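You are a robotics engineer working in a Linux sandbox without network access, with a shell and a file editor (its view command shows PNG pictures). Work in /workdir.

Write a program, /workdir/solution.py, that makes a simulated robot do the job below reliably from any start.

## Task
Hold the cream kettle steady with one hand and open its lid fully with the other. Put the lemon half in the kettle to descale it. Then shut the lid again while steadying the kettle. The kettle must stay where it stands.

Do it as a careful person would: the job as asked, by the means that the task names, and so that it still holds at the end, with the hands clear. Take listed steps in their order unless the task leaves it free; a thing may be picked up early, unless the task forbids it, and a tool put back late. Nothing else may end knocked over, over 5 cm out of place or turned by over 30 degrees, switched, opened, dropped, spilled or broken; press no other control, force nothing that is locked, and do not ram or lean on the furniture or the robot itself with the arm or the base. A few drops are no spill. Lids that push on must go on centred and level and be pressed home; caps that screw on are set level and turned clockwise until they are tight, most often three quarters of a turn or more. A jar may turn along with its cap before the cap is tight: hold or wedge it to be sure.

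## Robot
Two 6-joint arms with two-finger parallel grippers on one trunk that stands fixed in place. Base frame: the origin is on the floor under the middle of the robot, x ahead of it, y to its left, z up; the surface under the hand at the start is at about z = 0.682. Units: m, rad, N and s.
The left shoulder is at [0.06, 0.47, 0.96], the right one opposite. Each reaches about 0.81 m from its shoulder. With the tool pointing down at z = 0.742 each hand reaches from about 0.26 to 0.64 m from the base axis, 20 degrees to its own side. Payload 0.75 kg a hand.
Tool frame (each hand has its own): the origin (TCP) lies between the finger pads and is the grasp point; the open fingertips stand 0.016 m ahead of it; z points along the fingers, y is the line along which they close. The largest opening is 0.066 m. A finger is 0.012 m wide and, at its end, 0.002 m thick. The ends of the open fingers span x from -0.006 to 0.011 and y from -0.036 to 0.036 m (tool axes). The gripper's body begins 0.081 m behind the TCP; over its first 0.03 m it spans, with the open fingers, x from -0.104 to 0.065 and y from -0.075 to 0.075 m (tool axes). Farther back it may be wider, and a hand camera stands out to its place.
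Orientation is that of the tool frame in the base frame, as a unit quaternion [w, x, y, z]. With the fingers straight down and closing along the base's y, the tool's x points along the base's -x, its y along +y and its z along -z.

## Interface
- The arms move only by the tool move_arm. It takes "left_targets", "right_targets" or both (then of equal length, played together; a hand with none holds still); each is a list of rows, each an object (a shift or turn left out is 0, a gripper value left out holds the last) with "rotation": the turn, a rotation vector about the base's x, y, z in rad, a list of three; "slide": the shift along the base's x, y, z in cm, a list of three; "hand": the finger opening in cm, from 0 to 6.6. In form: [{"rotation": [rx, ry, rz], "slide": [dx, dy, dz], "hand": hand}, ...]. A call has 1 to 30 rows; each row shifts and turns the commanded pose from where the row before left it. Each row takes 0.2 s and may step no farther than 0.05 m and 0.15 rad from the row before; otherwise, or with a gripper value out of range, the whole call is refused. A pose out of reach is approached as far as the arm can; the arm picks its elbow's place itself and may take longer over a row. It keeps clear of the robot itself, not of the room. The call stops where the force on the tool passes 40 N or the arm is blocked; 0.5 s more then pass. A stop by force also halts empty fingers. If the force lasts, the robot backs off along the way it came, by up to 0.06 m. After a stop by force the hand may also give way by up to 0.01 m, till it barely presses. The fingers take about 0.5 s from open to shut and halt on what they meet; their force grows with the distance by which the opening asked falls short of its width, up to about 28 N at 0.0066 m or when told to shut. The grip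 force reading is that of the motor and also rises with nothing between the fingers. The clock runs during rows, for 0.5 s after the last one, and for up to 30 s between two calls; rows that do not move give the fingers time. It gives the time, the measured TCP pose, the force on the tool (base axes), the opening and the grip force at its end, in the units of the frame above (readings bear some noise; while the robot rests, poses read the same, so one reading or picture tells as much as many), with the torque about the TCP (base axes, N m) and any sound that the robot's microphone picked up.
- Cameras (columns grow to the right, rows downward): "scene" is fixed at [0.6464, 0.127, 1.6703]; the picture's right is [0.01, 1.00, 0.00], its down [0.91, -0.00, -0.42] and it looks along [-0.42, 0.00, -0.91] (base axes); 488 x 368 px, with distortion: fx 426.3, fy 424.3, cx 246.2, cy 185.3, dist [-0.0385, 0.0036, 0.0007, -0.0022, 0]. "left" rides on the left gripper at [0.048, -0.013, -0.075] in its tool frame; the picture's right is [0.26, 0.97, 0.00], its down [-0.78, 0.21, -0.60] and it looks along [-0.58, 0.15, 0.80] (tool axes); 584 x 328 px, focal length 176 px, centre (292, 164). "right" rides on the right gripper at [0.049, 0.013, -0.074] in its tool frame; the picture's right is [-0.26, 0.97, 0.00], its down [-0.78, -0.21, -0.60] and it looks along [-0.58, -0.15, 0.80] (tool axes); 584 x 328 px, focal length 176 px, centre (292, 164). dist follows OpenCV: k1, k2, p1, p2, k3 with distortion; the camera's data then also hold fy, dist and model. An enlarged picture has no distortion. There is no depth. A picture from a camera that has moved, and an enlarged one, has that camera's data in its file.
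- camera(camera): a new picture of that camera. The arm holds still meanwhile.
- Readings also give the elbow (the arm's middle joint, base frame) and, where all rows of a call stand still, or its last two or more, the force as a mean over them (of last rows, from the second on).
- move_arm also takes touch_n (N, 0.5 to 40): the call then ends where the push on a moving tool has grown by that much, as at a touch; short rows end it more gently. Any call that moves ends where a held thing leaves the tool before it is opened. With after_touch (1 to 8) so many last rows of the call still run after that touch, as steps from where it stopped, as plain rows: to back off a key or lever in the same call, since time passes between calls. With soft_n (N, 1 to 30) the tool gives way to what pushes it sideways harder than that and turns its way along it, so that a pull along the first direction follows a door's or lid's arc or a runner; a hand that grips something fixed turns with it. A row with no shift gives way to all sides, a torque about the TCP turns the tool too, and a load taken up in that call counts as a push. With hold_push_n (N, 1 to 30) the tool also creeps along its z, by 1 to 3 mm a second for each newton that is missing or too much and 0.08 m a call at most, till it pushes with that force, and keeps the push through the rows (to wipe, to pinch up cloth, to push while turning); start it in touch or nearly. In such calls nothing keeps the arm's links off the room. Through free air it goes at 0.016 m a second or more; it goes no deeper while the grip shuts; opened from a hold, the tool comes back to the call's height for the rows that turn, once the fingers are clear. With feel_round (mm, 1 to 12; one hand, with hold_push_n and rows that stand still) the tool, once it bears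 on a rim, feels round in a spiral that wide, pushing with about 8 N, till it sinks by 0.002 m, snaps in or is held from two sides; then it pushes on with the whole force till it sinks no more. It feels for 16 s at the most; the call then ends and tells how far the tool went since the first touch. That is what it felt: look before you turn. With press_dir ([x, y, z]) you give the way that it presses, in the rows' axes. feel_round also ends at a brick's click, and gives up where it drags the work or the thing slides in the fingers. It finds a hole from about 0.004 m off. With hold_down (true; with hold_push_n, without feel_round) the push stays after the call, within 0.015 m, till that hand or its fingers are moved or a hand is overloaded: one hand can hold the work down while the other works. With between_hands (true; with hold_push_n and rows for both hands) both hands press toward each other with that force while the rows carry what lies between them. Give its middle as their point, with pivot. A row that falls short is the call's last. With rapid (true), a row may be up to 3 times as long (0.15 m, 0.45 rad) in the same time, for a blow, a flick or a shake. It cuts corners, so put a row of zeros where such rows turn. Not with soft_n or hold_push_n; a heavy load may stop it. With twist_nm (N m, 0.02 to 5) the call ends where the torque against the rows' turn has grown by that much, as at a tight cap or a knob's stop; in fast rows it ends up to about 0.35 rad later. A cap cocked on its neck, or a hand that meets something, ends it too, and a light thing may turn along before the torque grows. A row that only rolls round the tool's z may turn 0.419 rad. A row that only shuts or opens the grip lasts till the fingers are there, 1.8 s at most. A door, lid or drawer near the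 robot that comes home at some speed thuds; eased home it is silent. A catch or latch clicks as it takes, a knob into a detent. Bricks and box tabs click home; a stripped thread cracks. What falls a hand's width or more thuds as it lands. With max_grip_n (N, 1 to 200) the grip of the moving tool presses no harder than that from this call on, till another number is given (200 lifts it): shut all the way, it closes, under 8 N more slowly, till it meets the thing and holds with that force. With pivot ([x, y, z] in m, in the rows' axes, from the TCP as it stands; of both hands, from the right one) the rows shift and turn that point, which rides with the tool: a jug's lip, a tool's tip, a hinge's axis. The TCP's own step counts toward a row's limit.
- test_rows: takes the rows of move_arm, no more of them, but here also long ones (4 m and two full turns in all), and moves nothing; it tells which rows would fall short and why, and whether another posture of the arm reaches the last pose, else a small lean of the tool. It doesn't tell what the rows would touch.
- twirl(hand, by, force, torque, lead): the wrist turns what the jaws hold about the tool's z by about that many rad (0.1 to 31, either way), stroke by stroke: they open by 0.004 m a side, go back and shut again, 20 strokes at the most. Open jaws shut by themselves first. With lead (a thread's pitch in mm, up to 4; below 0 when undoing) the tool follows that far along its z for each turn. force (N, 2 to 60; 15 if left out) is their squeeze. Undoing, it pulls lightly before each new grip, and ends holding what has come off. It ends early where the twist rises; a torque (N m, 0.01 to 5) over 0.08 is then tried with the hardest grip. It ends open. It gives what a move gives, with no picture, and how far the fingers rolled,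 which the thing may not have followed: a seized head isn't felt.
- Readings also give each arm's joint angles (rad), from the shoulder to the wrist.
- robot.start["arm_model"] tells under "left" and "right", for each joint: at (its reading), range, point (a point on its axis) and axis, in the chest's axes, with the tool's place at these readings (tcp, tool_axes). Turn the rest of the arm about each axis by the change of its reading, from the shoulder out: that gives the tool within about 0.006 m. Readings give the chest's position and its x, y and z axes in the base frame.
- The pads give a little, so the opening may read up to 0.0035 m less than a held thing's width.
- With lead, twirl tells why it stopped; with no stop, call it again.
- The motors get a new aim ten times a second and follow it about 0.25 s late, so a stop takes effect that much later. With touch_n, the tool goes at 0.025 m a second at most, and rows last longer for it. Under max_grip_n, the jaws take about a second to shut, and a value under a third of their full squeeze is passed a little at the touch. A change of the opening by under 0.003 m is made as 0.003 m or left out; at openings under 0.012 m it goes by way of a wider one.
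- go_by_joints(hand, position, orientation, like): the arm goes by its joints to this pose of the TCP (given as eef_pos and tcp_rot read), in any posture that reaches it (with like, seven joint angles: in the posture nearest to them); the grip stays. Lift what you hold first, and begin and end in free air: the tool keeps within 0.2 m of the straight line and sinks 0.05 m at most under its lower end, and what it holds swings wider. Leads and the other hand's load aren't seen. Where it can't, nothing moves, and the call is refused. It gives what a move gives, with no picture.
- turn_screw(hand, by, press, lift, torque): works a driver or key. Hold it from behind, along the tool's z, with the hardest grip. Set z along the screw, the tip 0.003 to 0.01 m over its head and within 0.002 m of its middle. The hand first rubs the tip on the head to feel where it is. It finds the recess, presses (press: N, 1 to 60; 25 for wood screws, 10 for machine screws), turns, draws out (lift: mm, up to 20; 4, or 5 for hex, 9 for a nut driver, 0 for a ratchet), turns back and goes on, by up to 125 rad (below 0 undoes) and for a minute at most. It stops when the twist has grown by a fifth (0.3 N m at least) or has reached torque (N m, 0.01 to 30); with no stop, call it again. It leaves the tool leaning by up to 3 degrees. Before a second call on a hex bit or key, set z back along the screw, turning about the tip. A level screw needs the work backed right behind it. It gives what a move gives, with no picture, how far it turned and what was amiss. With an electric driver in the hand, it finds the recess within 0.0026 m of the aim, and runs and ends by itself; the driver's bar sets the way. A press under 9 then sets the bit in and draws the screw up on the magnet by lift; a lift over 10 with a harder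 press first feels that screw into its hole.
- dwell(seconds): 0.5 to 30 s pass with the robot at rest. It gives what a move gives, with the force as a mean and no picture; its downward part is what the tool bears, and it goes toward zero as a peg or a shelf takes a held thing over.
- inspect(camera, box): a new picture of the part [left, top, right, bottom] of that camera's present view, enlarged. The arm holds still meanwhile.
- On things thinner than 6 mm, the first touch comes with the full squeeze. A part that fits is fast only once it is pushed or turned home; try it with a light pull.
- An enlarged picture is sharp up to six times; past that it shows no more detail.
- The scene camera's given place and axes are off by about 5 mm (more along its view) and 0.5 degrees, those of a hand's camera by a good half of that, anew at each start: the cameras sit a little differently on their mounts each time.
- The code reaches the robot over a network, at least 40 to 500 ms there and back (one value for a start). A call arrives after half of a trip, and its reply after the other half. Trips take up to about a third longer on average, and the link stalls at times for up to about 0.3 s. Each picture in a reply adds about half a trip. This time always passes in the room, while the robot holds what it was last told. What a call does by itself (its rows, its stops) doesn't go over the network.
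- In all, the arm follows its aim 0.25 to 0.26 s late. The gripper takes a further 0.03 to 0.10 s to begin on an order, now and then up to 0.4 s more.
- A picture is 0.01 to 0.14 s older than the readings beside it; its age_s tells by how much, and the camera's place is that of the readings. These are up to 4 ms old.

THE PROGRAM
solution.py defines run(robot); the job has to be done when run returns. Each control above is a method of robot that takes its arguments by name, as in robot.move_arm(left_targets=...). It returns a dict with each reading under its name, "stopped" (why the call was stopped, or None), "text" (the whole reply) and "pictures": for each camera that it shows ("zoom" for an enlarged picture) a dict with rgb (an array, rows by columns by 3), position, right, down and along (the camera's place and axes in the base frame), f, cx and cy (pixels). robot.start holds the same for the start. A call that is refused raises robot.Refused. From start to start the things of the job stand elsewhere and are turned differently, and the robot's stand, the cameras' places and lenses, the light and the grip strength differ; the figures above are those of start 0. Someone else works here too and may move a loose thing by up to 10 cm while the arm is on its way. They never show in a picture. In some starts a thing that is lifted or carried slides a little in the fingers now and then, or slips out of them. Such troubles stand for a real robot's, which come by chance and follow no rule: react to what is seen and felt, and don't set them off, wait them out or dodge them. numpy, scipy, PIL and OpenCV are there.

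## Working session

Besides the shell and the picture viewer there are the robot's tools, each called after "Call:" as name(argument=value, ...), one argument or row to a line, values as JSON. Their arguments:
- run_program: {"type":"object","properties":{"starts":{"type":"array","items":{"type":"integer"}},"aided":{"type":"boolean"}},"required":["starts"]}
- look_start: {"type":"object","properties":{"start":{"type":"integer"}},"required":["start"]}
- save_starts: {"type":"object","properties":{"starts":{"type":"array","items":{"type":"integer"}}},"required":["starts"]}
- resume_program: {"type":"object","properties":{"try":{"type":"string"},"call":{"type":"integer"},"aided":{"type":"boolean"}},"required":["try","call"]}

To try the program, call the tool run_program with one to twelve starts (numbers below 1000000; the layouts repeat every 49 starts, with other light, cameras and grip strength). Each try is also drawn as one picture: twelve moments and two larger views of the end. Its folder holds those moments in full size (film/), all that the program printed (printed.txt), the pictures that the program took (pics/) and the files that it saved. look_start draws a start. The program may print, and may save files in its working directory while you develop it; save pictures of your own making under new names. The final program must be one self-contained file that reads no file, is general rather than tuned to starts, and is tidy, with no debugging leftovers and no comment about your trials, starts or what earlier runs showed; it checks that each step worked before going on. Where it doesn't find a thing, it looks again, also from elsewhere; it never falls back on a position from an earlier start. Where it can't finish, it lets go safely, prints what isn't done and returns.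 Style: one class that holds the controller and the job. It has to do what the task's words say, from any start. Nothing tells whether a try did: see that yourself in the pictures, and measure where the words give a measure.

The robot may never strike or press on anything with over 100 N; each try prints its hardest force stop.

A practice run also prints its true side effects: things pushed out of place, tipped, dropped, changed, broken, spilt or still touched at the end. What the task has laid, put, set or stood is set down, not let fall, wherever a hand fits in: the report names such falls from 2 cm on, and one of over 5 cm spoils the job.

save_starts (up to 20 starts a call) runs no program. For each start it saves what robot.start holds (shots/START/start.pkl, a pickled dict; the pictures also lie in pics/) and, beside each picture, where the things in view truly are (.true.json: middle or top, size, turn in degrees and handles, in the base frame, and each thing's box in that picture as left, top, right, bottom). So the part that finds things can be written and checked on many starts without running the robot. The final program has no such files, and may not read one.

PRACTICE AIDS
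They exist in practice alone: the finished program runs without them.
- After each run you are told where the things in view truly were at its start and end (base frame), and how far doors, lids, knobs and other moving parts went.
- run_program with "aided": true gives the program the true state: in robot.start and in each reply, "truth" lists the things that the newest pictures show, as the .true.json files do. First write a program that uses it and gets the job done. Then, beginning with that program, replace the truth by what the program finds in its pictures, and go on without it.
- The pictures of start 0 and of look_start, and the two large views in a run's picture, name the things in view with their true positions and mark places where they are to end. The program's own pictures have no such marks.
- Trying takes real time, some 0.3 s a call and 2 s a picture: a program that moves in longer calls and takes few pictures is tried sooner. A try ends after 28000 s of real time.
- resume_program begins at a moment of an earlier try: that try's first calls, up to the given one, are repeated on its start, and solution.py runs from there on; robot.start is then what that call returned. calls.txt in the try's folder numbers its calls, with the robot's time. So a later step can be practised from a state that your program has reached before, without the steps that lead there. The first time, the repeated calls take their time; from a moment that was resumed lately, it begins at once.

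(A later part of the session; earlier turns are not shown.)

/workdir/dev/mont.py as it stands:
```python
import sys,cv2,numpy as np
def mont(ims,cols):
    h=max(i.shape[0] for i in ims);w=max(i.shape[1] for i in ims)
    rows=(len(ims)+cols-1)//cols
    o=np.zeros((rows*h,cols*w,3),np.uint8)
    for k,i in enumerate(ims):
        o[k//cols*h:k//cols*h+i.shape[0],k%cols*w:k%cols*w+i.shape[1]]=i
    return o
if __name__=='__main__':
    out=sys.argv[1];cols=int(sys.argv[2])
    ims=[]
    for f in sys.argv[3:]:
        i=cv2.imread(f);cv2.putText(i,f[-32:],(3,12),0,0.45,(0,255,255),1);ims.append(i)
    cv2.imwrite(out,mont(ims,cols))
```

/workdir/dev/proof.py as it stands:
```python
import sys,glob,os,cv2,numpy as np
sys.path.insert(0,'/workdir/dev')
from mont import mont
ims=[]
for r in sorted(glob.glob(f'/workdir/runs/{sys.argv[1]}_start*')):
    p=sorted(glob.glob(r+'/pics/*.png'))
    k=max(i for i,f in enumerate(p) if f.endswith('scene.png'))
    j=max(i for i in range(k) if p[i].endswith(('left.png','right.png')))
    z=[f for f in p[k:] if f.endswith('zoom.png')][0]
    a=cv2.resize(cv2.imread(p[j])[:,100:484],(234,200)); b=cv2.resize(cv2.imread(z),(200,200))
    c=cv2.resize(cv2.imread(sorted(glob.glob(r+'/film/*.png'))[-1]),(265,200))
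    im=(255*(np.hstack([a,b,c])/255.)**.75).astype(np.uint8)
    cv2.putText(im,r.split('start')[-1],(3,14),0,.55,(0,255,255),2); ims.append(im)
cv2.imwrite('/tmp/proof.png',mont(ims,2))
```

Call:
run_program(
  starts=[4021,4025,4029,4033,4037,4041,4045,4049,4053,4057,4061,4065],
  aided=false,
)

```text
start 4021: the program ran to its end; ended at 320 s after 173 calls; force stops 0; side effects: none; picture: runs/043_start4021/film.png
truly, at the start (base frame, m): kettle middle [0.537, 0.105, 0.78], turned 16.0 degrees; kettle lid middle [0.51, 0.097, 0.881], turned to -0.0 degrees (shut 0.0, open 82.0); lemon half middle [0.299, -0.18, 0.695], turned 54.0 degrees; lid middle [0.52, 0.315, 0.777], turned -81.0 degrees; apricot jam jar middle [0.52, 0.315, 0.731], turned -81.0 degrees
truly, at the end (base frame, m): kettle middle [0.536, 0.105, 0.78], turned 13.0 degrees; kettle lid middle [0.509, 0.099, 0.881], turned to -0.0 degrees (shut 0.0, open 82.0); lid middle [0.52, 0.315, 0.777], turned -81.0 degrees; slice of bread middle [0.449, 0.51, 0.694]; toaster browning dial middle [0.573, 0.54, 0.751], turned to 90.0 degrees (shut 0.0, open 180.0); bread tray middle [0.45, 0.58, 0.704], turned -90.0 degrees
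truly, parts that move: kettle lid turns from 0 (shut) to 82 (open) degrees: -0 at the start, -0 to 82 on the way, -0 at the end; toaster browning dial turns from 0 (shut) to 180 (open) degrees: 90 at the start, 90 to 90 on the way, 90 at the end; toaster lever slides from 0 (shut) to 60 (open) mm: -0 at the start, -0 to -0 on the way, -0 at the end; kettle switch turns from 0 (shut) to 14 (open) degrees: -0 at the start, -0 to -0 on the way, 0 at the end; match box lid turns from 0 (shut) to 88 (open) degrees: -0 at the start, -0 to -0 on the way, -0 at the end; left ring knob turns from 0 (shut) to 160 (open) degrees: 0 at the start, 0 to 0 on the way, 0 at the end
Done.

start 4025: the program ran to its end; ended at 283 s after 154 calls; force stops 0; side effects: none; picture: runs/043_start4025/film.png
truly, at the start (base frame, m): kettle middle [0.372, 0.121, 0.78], turned 173.0 degrees; kettle lid middle [0.4, 0.117, 0.881], turned to -0.0 degrees (shut 0.0, open 82.0); lemon half middle [0.343, -0.124, 0.695], turned -176.0 degrees; kettle switch middle [0.36, 0.22, 0.704], turned to -0.0 degrees (shut 0.0, open 14.0); lid middle [0.52, 0.365, 0.777], turned -81.0 degrees; apricot jam jar middle [0.52, 0.365, 0.731], turned -81.0 degrees
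truly, at the end (base frame, m): kettle middle [0.373, 0.119, 0.78], turned 173.0 degrees; kettle lid middle [0.4, 0.115, 0.881], turned to -0.0 degrees (shut 0.0, open 82.0); lid middle [0.52, 0.365, 0.777], turned -81.0 degrees; apricot jam jar middle [0.52, 0.365, 0.731], turned -81.0 degrees; slice of bread middle [0.449, 0.56, 0.694]
truly, parts that move: kettle lid turns from 0 (shut) to 82 (open) degrees: -0 at the start, -0 to 82 on the way, -0 at the end; kettle switch turns from 0 (shut) to 14 (open) degrees: -0 at the start, -0 to -0 on the way, 0 at the end; left ring knob turns from 0 (shut) to 160 (open) degrees: 0 at the start, 0 to 0 on the way, 0 at the end; match box lid turns from 0 (shut) to 88 (open) degrees: -0 at the start, -0 to -0 on the way, -0 at the end
Done.

start 4029: the program ran to its end; ended at 265 s after 167 calls; force stops 0; side effects: none; picture: runs/043_start4029/film.png
truly, at the start (base frame, m): kettle middle [0.448, 0.099, 0.78], turned 2.0 degrees; kettle lid middle [0.42, 0.099, 0.881], turned to -0.0 degrees (shut 0.0, open 82.0); lemon half middle [0.485, -0.162, 0.695], turned -66.0 degrees; lid middle [0.52, 0.315, 0.777], turned -81.0 degrees; apricot jam jar middle [0.52, 0.315, 0.731], turned -81.0 degrees; kettle switch middle [0.475, 0.003, 0.704], turned to -0.0 degrees (shut 0.0, open 14.0); lid middle [0.63, 0.36, 0.777], turned -75.0 degrees
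truly, at the end (base frame, m): kettle middle [0.449, 0.099, 0.78], turned -2.0 degrees; kettle lid middle [0.421, 0.1, 0.881], turned to -0.0 degrees (shut 0.0, open 82.0); lemon half middle [0.432, 0.107, 0.709], turned 174.0 degrees; lid middle [0.52, 0.315, 0.777], turned -81.0 degrees; slice of bread middle [0.449, 0.51, 0.694]
truly, parts that move: kettle lid turns from 0 (shut) to 82 (open) degrees: -0 at the start, -0 to 82 on the way, -0 at the end; kettle switch turns from 0 (shut) to 14 (open) degrees: -0 at the start, -0 to -0 on the way, 0 at the end; toaster lever slides from 0 (shut) to 60 (open) mm: -0 at the start, -0 to -0 on the way, -0 at the end; toaster browning dial turns from 0 (shut) to 180 (open) degrees: 90 at the start, 90 to 90 on the way, 90 at the end; igniter button slides from 0 (shut) to 4 (open) mm: -0 at the start, -0 to -0 on the way, -0 at the end
Done.

start 4033: the program ran to its end; ended at 303 s after 153 calls; force stops 0; side effects: none; picture: runs/043_start4033/film.png
truly, at the start (base frame, m): kettle middle [0.413, 0.096, 0.78], turned -124.0 degrees; kettle lid middle [0.43, 0.119, 0.881], turned to -0.0 degrees (shut 0.0, open 82.0); lemon half middle [0.443, -0.097, 0.695], turned -17.0 degrees; lid middle [0.52, 0.315, 0.777], turned -81.0 degrees; kettle switch middle [0.32, 0.13, 0.704], turned to -0.0 degrees (shut 0.0, open 14.0); apricot jam jar middle [0.52, 0.315, 0.731], turned -81.0 degrees; lid middle [0.63, 0.36, 0.777], turned -75.0 degrees
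truly, at the end (base frame, m): kettle middle [0.413, 0.096, 0.78], turned -123.0 degrees; kettle lid middle [0.429, 0.119, 0.881], turned to -0.0 degrees (shut 0.0, open 82.0); lid middle [0.52, 0.315, 0.777], turned -81.0 degrees; slice of bread middle [0.449, 0.51, 0.694]
truly, parts that move: kettle lid turns from 0 (shut) to 82 (open) degrees: -0 at the start, -0 to 82 on the way, -0 at the end; kettle switch turns from 0 (shut) to 14 (open) degrees: -0 at the start, -0 to -0 on the way, 0 at the end; toaster browning dial turns from 0 (shut) to 180 (open) degrees: 90 at the start, 90 to 90 on the way, 90 at the end; left ring knob turns from 0 (shut) to 160 (open) degrees: 0 at the start, 0 to 0 on the way, 0 at the end; match box lid turns from 0 (shut) to 88 (open) degrees: -0 at the start, -0 to -0 on the way, -0 at the end; toaster lever slides from 0 (shut) to 60 (open) mm: -0 at the start, -0 to -0 on the way, -0 at the end
Done.

start 4037: the program ran to its end; ended at 323 s after 169 calls; force stops 0; side effects: none; picture: runs/043_start4037/film.png
truly, at the start (base frame, m): kettle middle [0.478, -0.073, 0.78], turned -95.0 degrees; kettle lid middle [0.481, -0.045, 0.881], turned to -0.0 degrees (shut 0.0, open 82.0); lemon half middle [0.368, -0.248, 0.695], turned -156.0 degrees; kettle switch middle [0.38, -0.088, 0.704], turned to -0.0 degrees (shut 0.0, open 14.0); lid middle [0.47, 0.265, 0.777], turned -81.0 degrees; apricot jam jar middle [0.47, 0.265, 0.731], turned -81.0 degrees
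truly, at the end (base frame, m): kettle middle [0.478, -0.073, 0.78], turned -95.0 degrees; kettle lid middle [0.481, -0.045, 0.881], turned to -0.0 degrees (shut 0.0, open 82.0); lid middle [0.47, 0.265, 0.777], turned -81.0 degrees; slice of bread middle [0.399, 0.46, 0.694]; bread tray middle [0.4, 0.53, 0.704], turned -90.0 degrees; lid middle [0.58, 0.31, 0.777], turned -75.0 degrees
truly, parts that move: kettle lid turns from 0 (shut) to 82 (open) degrees: -0 at the start, -0 to 82 on the way, -0 at the end; kettle switch turns from 0 (shut) to 14 (open) degrees: -0 at the start, -0 to -0 on the way, 0 at the end; toaster browning dial turns from 0 (shut) to 180 (open) degrees: 90 at the start, 90 to 90 on the way, 90 at the end; toaster lever slides from 0 (shut) to 60 (open) mm: -0 at the start, -0 to -0 on the way, -0 at the end; igniter button slides from 0 (shut) to 4 (open) mm: -0 at the start, -0 to -0 on the way, -0 at the end; match box lid turns from 0 (shut) to 88 (open) degrees: -0 at the start, -0 to -0 on the way, -0 at the end
Done.

start 4041: the program ran to its end; ended at 283 s after 170 calls; force stops 0; side effects: none; picture: runs/043_start4041/film.png
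truly, at the start (base frame, m): kettle middle [0.36, 0.164, 0.78], turned 75.0 degrees; kettle lid middle [0.352, 0.137, 0.881], turned to -0.0 degrees (shut 0.0, open 82.0); lemon half middle [0.463, -0.109, 0.695], turned 99.0 degrees; lid middle [0.52, 0.365, 0.777], turned -81.0 degrees
truly, at the end (base frame, m): kettle middle [0.36, 0.165, 0.78], turned 74.0 degrees; kettle lid middle [0.352, 0.138, 0.881], turned to -0.0 degrees (shut 0.0, open 82.0); apricot jam jar middle [0.52, 0.365, 0.731], turned -81.0 degrees; slice of bread middle [0.449, 0.56, 0.694]
truly, parts that move: kettle lid turns from 0 (shut) to 82 (open) degrees: -0 at the start, -0 to 82 on the way, -0 at the end; kettle switch turns from 0 (shut) to 14 (open) degrees: -0 at the start, -0 to -0 on the way, 0 at the end; toaster browning dial turns from 0 (shut) to 180 (open) degrees: 90 at the start, 90 to 90 on the way, 90 at the end; toaster lever slides from 0 (shut) to 60 (open) mm: -0 at the start, -0 to -0 on the way, -0 at the end
Setback with the lemon: the right hand lost its hold
Done.

start 4045: the program ran to its end; ended at 281 s after 176 calls; force stops 0; side effects: none; picture: runs/043_start4045/film.png
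truly, at the start (base frame, m): kettle middle [0.485, 0.162, 0.78], turned -48.0 degrees; kettle lid middle [0.467, 0.184, 0.881], turned to -0.0 degrees (shut 0.0, open 82.0); lemon half middle [0.438, -0.142, 0.695], turned -100.0 degrees; lid middle [0.52, 0.365, 0.777], turned -81.0 degrees; lid middle [0.63, 0.41, 0.777], turned -76.0 degrees; apricot jam jar middle [0.52, 0.365, 0.731], turned -81.0 degrees; toaster browning dial middle [0.573, 0.59, 0.751], turned to 90.0 degrees (shut 0.0, open 180.0); strawberry jam jar middle [0.63, 0.41, 0.731], turned -76.0 degrees; slice of bread middle [0.449, 0.56, 0.694]; toaster lever middle [0.67, 0.601, 0.808], slid to -0.0 (shut 0.0, open 0.06); kettle switch middle [0.429, 0.08, 0.704], turned to -0.0 degrees (shut 0.0, open 14.0); bread tray middle [0.45, 0.63, 0.704], turned -90.0 degrees
truly, at the end (base frame, m): kettle middle [0.484, 0.163, 0.78], turned -48.0 degrees; kettle lid middle [0.466, 0.184, 0.881], turned to -0.0 degrees (shut 0.0, open 82.0); lid middle [0.52, 0.365, 0.777], turned -81.0 degrees; apricot jam jar middle [0.52, 0.365, 0.731], turned -81.0 degrees; slice of bread middle [0.449, 0.56, 0.694]
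truly, parts that move: kettle lid turns from 0 (shut) to 82 (open) degrees: -0 at the start, -0 to 82 on the way, -0 at the end; toaster browning dial turns from 0 (shut) to 180 (open) degrees: 90 at the start, 90 to 90 on the way, 90 at the end; toaster lever slides from 0 (shut) to 60 (open) mm: -0 at the start, -0 to -0 on the way, -0 at the end; kettle switch turns from 0 (shut) to 14 (open) degrees: -0 at the start, -0 to -0 on the way, 0 at the end; igniter button slides from 0 (shut) to 4 (open) mm: -0 at the start, -0 to -0 on the way, -0 at the end; match box lid turns from 0 (shut) to 88 (open) degrees: -0 at the start, -0 to -0 on the way, -0 at the end
Done.

start 4049: the program ran to its end; ended at 311 s after 174 calls; force stops 0; side effects: none; picture: runs/043_start4049/film.png
truly, at the start (base frame, m): kettle middle [0.447, 0.096, 0.78], turned -67.0 degrees; kettle lid middle [0.437, 0.122, 0.881], turned to -0.0 degrees (shut 0.0, open 82.0); lemon half middle [0.389, -0.102, 0.695], turned -115.0 degrees; lid middle [0.52, 0.315, 0.777], turned -81.0 degrees; kettle switch middle [0.368, 0.036, 0.704], turned to -0.0 degrees (shut 0.0, open 14.0); apricot jam jar middle [0.52, 0.315, 0.731], turned -81.0 degrees; lid middle [0.63, 0.36, 0.777], turned -76.0 degrees
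truly, at the end (base frame, m): kettle middle [0.447, 0.096, 0.78], turned -67.0 degrees; kettle lid middle [0.437, 0.122, 0.881], turned to -0.0 degrees (shut 0.0, open 82.0); lid middle [0.52, 0.315, 0.777], turned -81.0 degrees; slice of bread middle [0.449, 0.51, 0.694]
truly, parts that move: kettle lid turns from 0 (shut) to 82 (open) degrees: -0 at the start, -0 to 82 on the way, -0 at the end; kettle switch turns from 0 (shut) to 14 (open) degrees: -0 at the start, -0 to -0 on the way, 0 at the end; toaster browning dial turns from 0 (shut) to 180 (open) degrees: 90 at the start, 90 to 90 on the way, 90 at the end; toaster lever slides from 0 (shut) to 60 (open) mm: -0 at the start, -0 to -0 on the way, -0 at the end; match box lid turns from 0 (shut) to 88 (open) degrees: -0 at the start, -0 to -0 on the way, -0 at the end
Done.

start 4053: the program ran to its end; ended at 327 s after 185 calls; force stops 1, the hardest at 40 N; side effects: none; picture: runs/043_start4053/film.png
truly, at the start (base frame, m): kettle middle [0.576, 0.109, 0.78], turned -4.0 degrees; kettle lid middle [0.548, 0.111, 0.881], turned to -0.0 degrees (shut 0.0, open 82.0); lemon half middle [0.401, -0.022, 0.695], turned -48.0 degrees; lid middle [0.52, 0.315, 0.777], turned -81.0 degrees; apricot jam jar middle [0.52, 0.315, 0.731], turned -81.0 degrees; lid middle [0.63, 0.36, 0.777], turned -76.0 degrees; strawberry jam jar middle [0.63, 0.36, 0.731], turned -76.0 degrees
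truly, at the end (base frame, m): kettle middle [0.576, 0.108, 0.78], turned -5.0 degrees; kettle lid middle [0.548, 0.111, 0.881], turned to -0.0 degrees (shut 0.0, open 82.0); lid middle [0.52, 0.315, 0.777], turned -81.0 degrees; slice of bread middle [0.449, 0.51, 0.694]; bread tray middle [0.45, 0.58, 0.704], turned -90.0 degrees; toaster browning dial middle [0.573, 0.54, 0.751], turned to 90.0 degrees (shut 0.0, open 180.0)
truly, parts that move: kettle lid turns from 0 (shut) to 82 (open) degrees: -0 at the start, -0 to 82 on the way, -0 at the end; toaster browning dial turns from 0 (shut) to 180 (open) degrees: 90 at the start, 90 to 90 on the way, 90 at the end; igniter button slides from 0 (shut) to 4 (open) mm: -0 at the start, -0 to -0 on the way, -0 at the end; match box lid turns from 0 (shut) to 88 (open) degrees: -0 at the start, -0 to -0 on the way, -0 at the end; kettle switch turns from 0 (shut) to 14 (open) degrees: -0 at the start, -0 to -0 on the way, 0 at the end; toaster lever slides from 0 (shut) to 60 (open) mm: -0 at the start, -0 to -0 on the way, -0 at the end
Done.

start 4057: the program ran to its end; ended at 265 s after 163 calls; force stops 0; side effects: none; picture: runs/043_start4057/film.png
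truly, at the start (base frame, m): kettle middle [0.424, 0.139, 0.78], turned 5.0 degrees; kettle lid middle [0.396, 0.137, 0.881], turned to -0.0 degrees (shut 0.0, open 82.0); lemon half middle [0.372, 0.005, 0.695], turned 21.0 degrees; lid middle [0.52, 0.315, 0.777], turned -81.0 degrees; lid middle [0.63, 0.36, 0.777], turned -75.0 degrees; apricot jam jar middle [0.52, 0.315, 0.731], turned -81.0 degrees; kettle switch middle [0.456, 0.044, 0.704], turned to -0.0 degrees (shut 0.0, open 14.0); strawberry jam jar middle [0.63, 0.36, 0.731], turned -75.0 degrees; toaster browning dial middle [0.573, 0.54, 0.751], turned to 90.0 degrees (shut 0.0, open 180.0); slice of bread middle [0.449, 0.51, 0.694]; toaster lever middle [0.67, 0.551, 0.808], slid to -0.0 (shut 0.0, open 0.06); bread tray middle [0.45, 0.58, 0.704], turned -90.0 degrees
truly, at the end (base frame, m): kettle middle [0.424, 0.138, 0.78], turned 5.0 degrees; kettle lid middle [0.396, 0.136, 0.881], turned to -0.0 degrees (shut 0.0, open 82.0); lid middle [0.52, 0.315, 0.777], turned -81.0 degrees; slice of bread middle [0.449, 0.51, 0.694]
truly, parts that move: kettle lid turns from 0 (shut) to 82 (open) degrees: -0 at the start, -0 to 82 on the way, -0 at the end; kettle switch turns from 0 (shut) to 14 (open) degrees: -0 at the start, -0 to -0 on the way, 0 at the end; toaster browning dial turns from 0 (shut) to 180 (open) degrees: 90 at the start, 90 to 90 on the way, 90 at the end; toaster lever slides from 0 (shut) to 60 (open) mm: -0 at the start, -0 to -0 on the way, -0 at the end; match box lid turns from 0 (shut) to 88 (open) degrees: -0 at the start, -0 to -0 on the way, -0 at the end; left ring knob turns from 0 (shut) to 160 (open) degrees: 0 at the start, 0 to 0 on the way, 0 at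 the end
Done.

start 4061: the program ran to its end; ended at 269 s after 149 calls; force stops 0; side effects: none; picture: runs/043_start4061/film.png
truly, at the start (base frame, m): kettle middle [0.492, 0.109, 0.78], turned 98.0 degrees; kettle lid middle [0.495, 0.081, 0.881], turned to -0.0 degrees (shut 0.0, open 82.0); lemon half middle [0.436, -0.136, 0.695], turned -109.0 degrees
truly, at the end (base frame, m): kettle middle [0.492, 0.109, 0.78], turned 98.0 degrees; kettle lid middle [0.495, 0.081, 0.881], turned to -0.0 degrees (shut 0.0, open 82.0); lid middle [0.52, 0.315, 0.777], turned -81.0 degrees; slice of bread middle [0.449, 0.51, 0.694]
truly, parts that move: kettle lid turns from 0 (shut) to 82 (open) degrees: -0 at the start, -0 to 82 on the way, -0 at the end; toaster browning dial turns from 0 (shut) to 180 (open) degrees: 90 at the start, 90 to 90 on the way, 90 at the end; kettle switch turns from 0 (shut) to 14 (open) degrees: -0 at the start, -0 to -0 on the way, 0 at the end; toaster lever slides from 0 (shut) to 60 (open) mm: -0 at the start, -0 to -0 on the way, -0 at the end; igniter button slides from 0 (shut) to 4 (open) mm: -0 at the start, -0 to -0 on the way, -0 at the end
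Done.

start 4065: the program ran to its end; ended at 298 s after 191 calls; force stops 0; side effects: none; picture: runs/043_start4065/film.png
truly, at the start (base frame, m): kettle middle [0.473, 0.112, 0.78], turned -39.0 degrees; kettle lid middle [0.452, 0.13, 0.881], turned to -0.0 degrees (shut 0.0, open 82.0); lemon half middle [0.46, -0.076, 0.695], turned -158.0 degrees; lid middle [0.52, 0.315, 0.777], turned -81.0 degrees; kettle switch middle [0.431, 0.022, 0.704], turned to -0.0 degrees (shut 0.0, open 14.0)
truly, at the end (base frame, m): kettle middle [0.473, 0.112, 0.78], turned -39.0 degrees; kettle lid middle [0.452, 0.13, 0.881], turned to -0.0 degrees (shut 0.0, open 82.0); lid middle [0.52, 0.315, 0.777], turned -81.0 degrees; slice of bread middle [0.449, 0.51, 0.694]
truly, parts that move: kettle lid turns from 0 (shut) to 82 (open) degrees: -0 at the start, -0 to 82 on the way, -0 at the end; kettle switch turns from 0 (shut) to 14 (open) degrees: -0 at the start, -0 to -0 on the way, 0 at the end; igniter button slides from 0 (shut) to 4 (open) mm: -0 at the start, -0 to -0 on the way, -0 at the end; match box lid turns from 0 (shut) to 88 (open) degrees: -0 at the start, -0 to -0 on the way, -0 at the end; toaster browning dial turns from 0 (shut) to 180 (open) degrees: 90 at the start, 90 to 90 on the way, 90 at the end; toaster lever slides from 0 (shut) to 60 (open) mm: -0 at the start, -0 to -0 on the way, -0 at the end
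Done.
```

```bash
cd /workdir; python dev/proof.py 043 && cp /tmp/proof.png /tmp/proof43.png; grep -n -i "stop" runs/043_start4053/calls.txt | head; head -3 runs/043_start4053/calls.txt; sed -i 's/^    p=sorted(glob.glob(r+.\/pics\/\*.png.))/    if "Not done" in open(r+"\/printed.txt").read(): continue\n&/' dev/proof.py; python dev/proof.py 041 && cp /tmp/proof.png /tmp/proof41.png
```

```text
1 4.7 s go_by_joints
2 6.2 s go_by_joints
3 6.5 s camera
```

View /tmp/proof43.png

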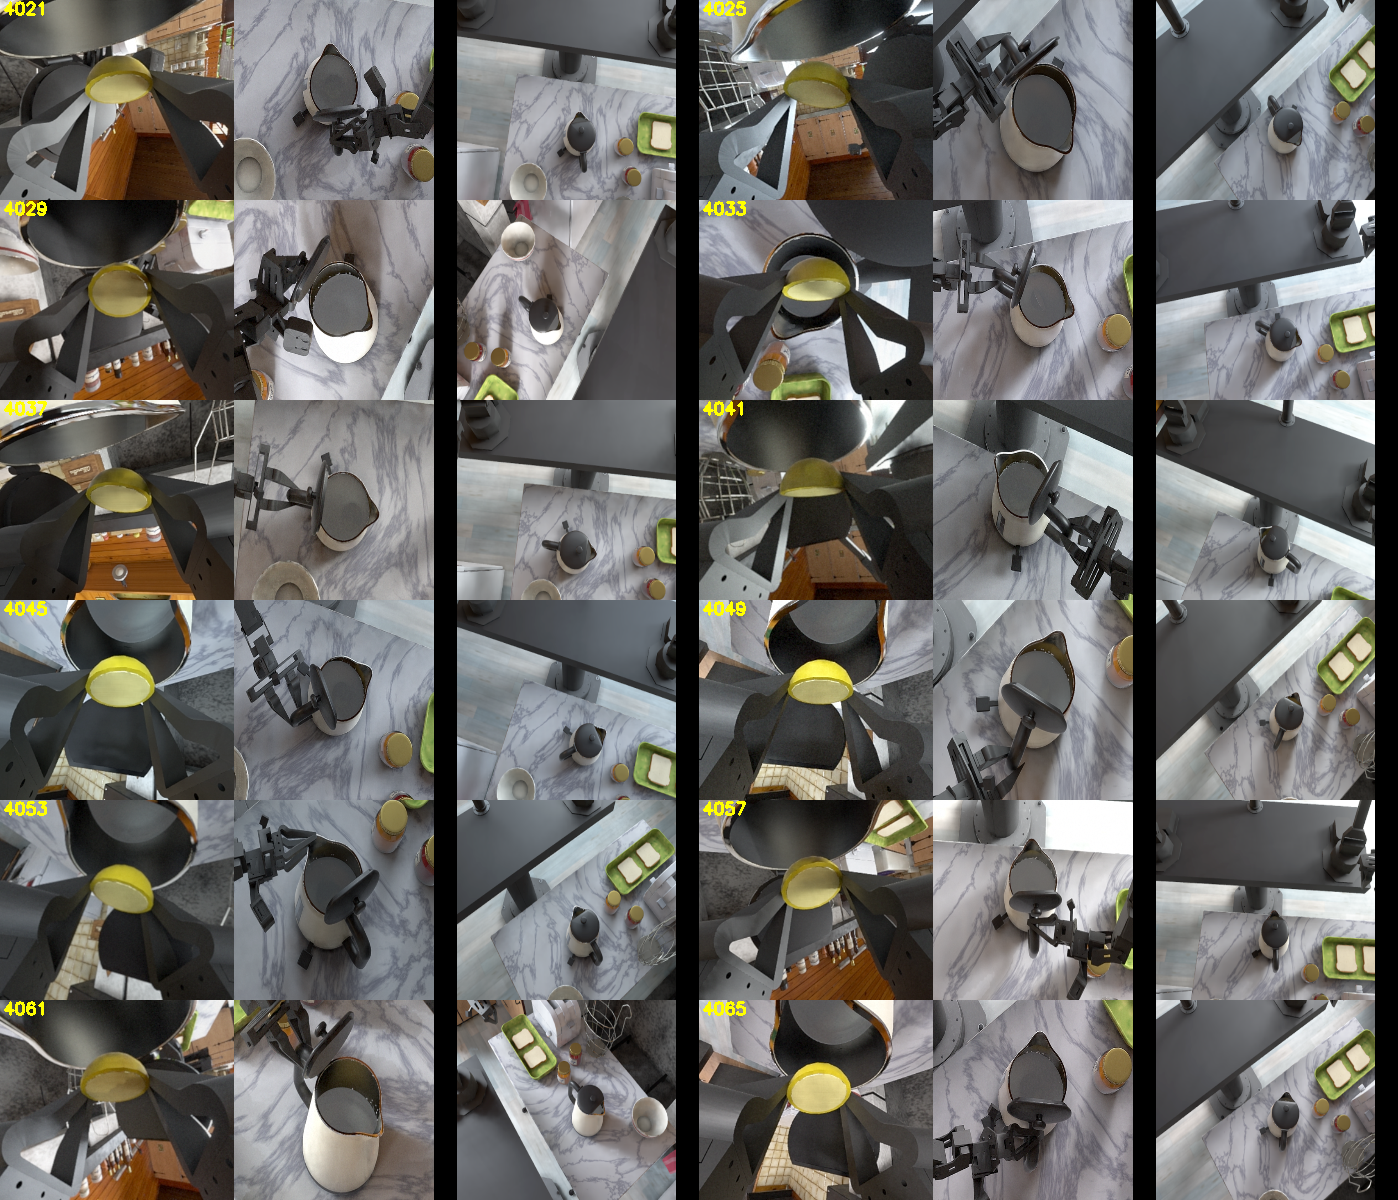

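View /workdir/runs/043_start4053/film.png

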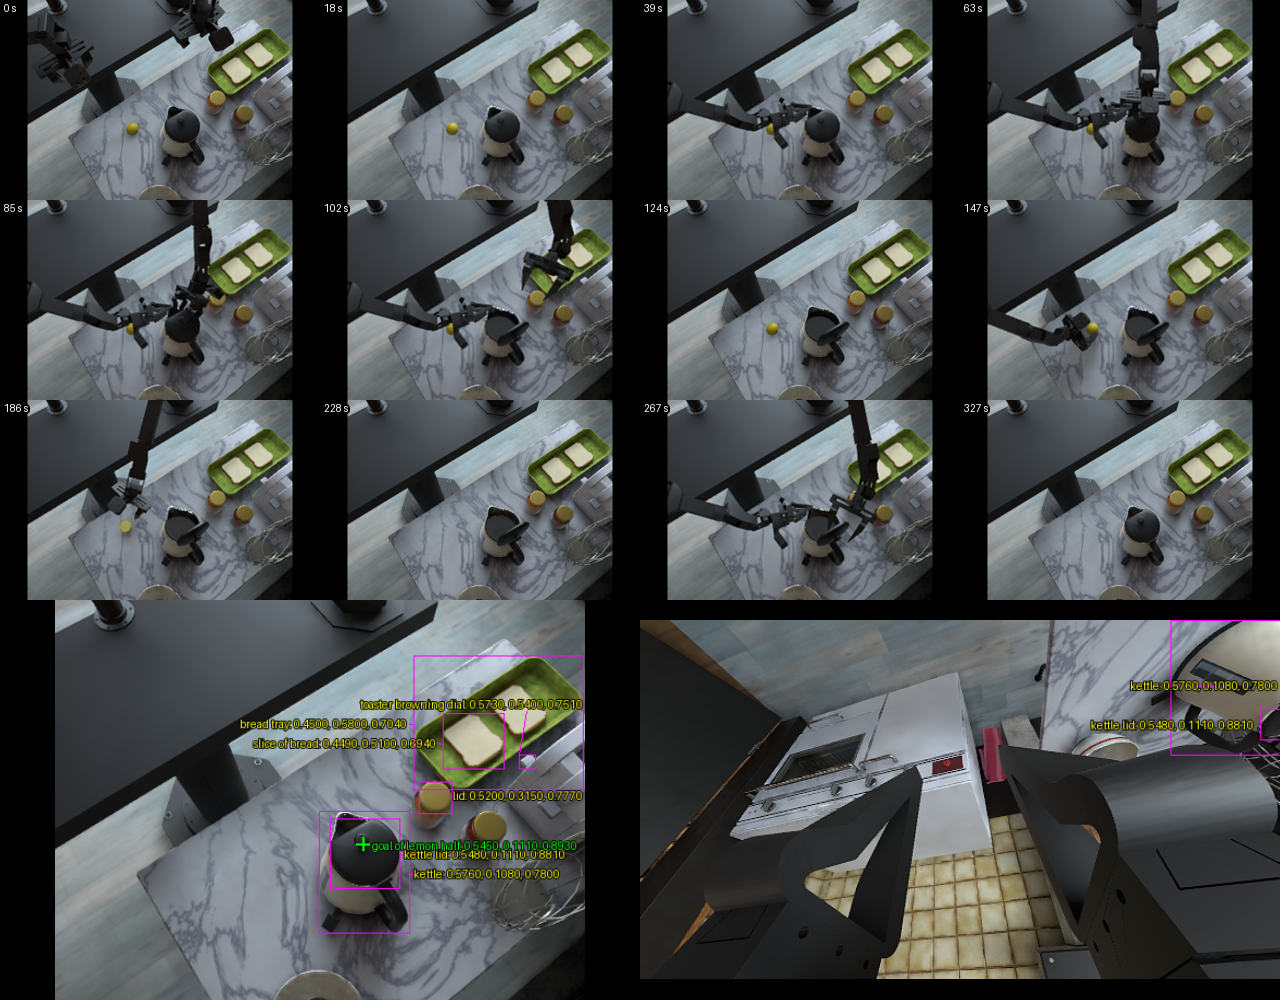

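```bash
cd /workdir && grep -n "dwell" -B2 -A2 runs/043_start4053/calls.txt; cmp solution.py runs/043_start4053/solution.py && cmp solution.py src_043/solution_final.py && echo same; grep -c "^class " solution.py; tail -5 solution.py
```

```text
122-122 216.8 s move_arm
123-123 218.0 s move_arm
124:124 219.3 s dwell
125-125 221.2 s move_arm
126-126 223.6 s move_arm
same
1
        return False


def run(robot):
    KettleJob(robot).run()
```

View /tmp/proof41.png

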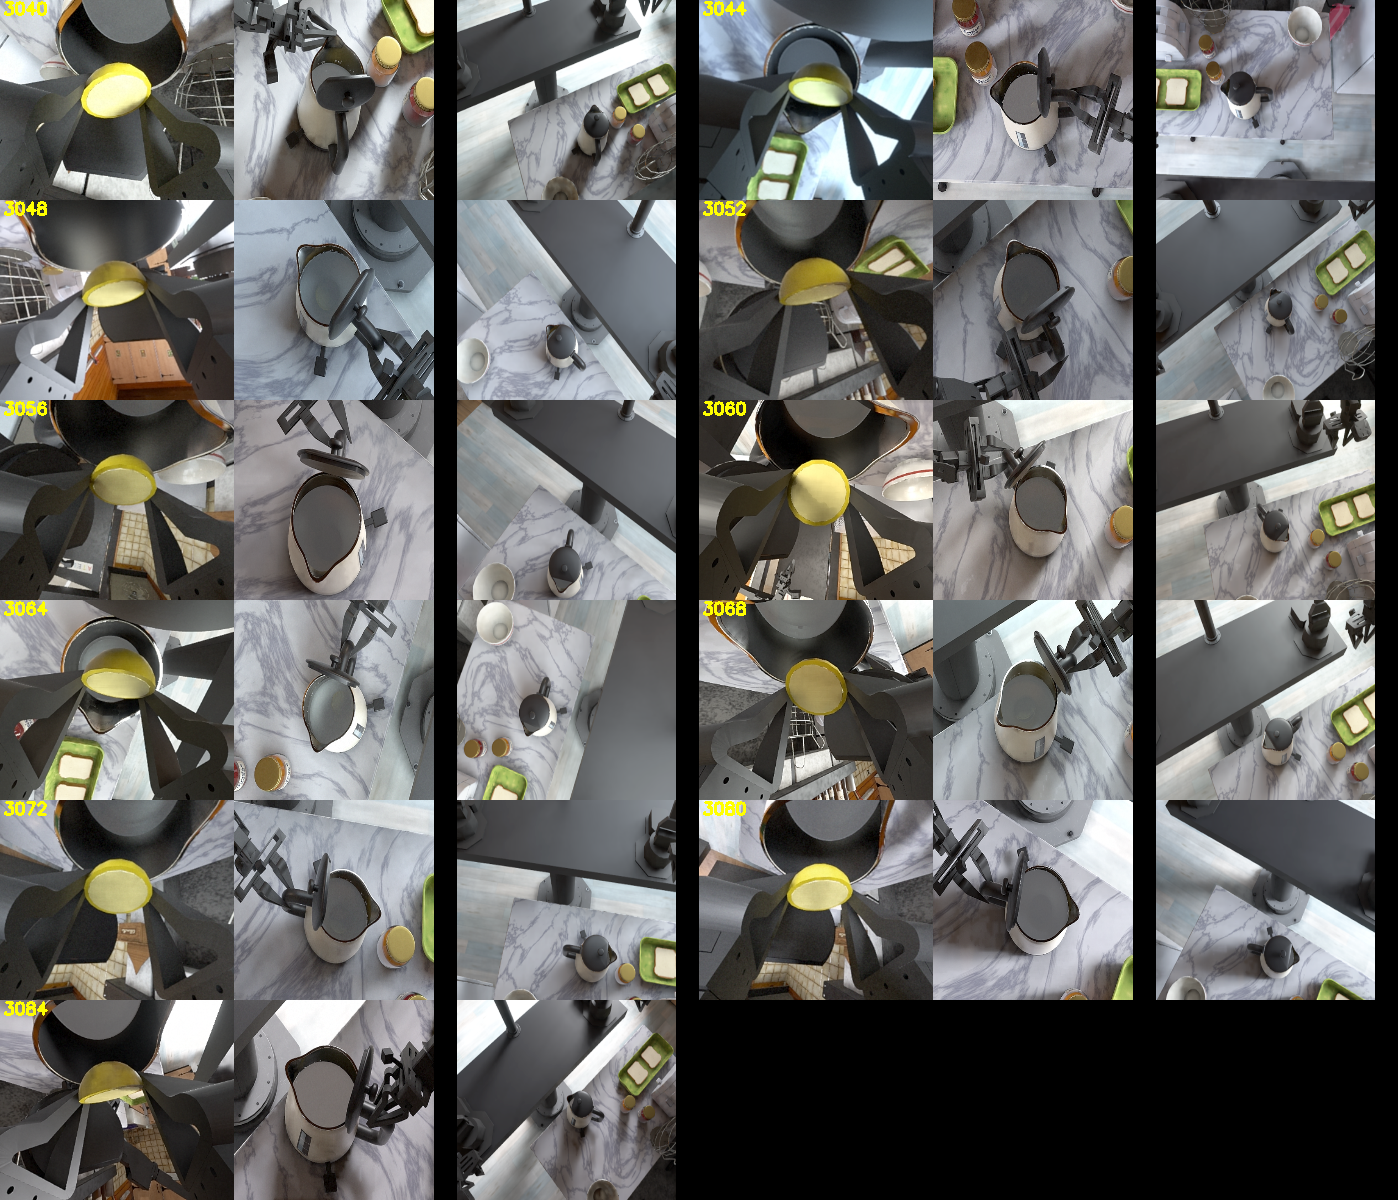

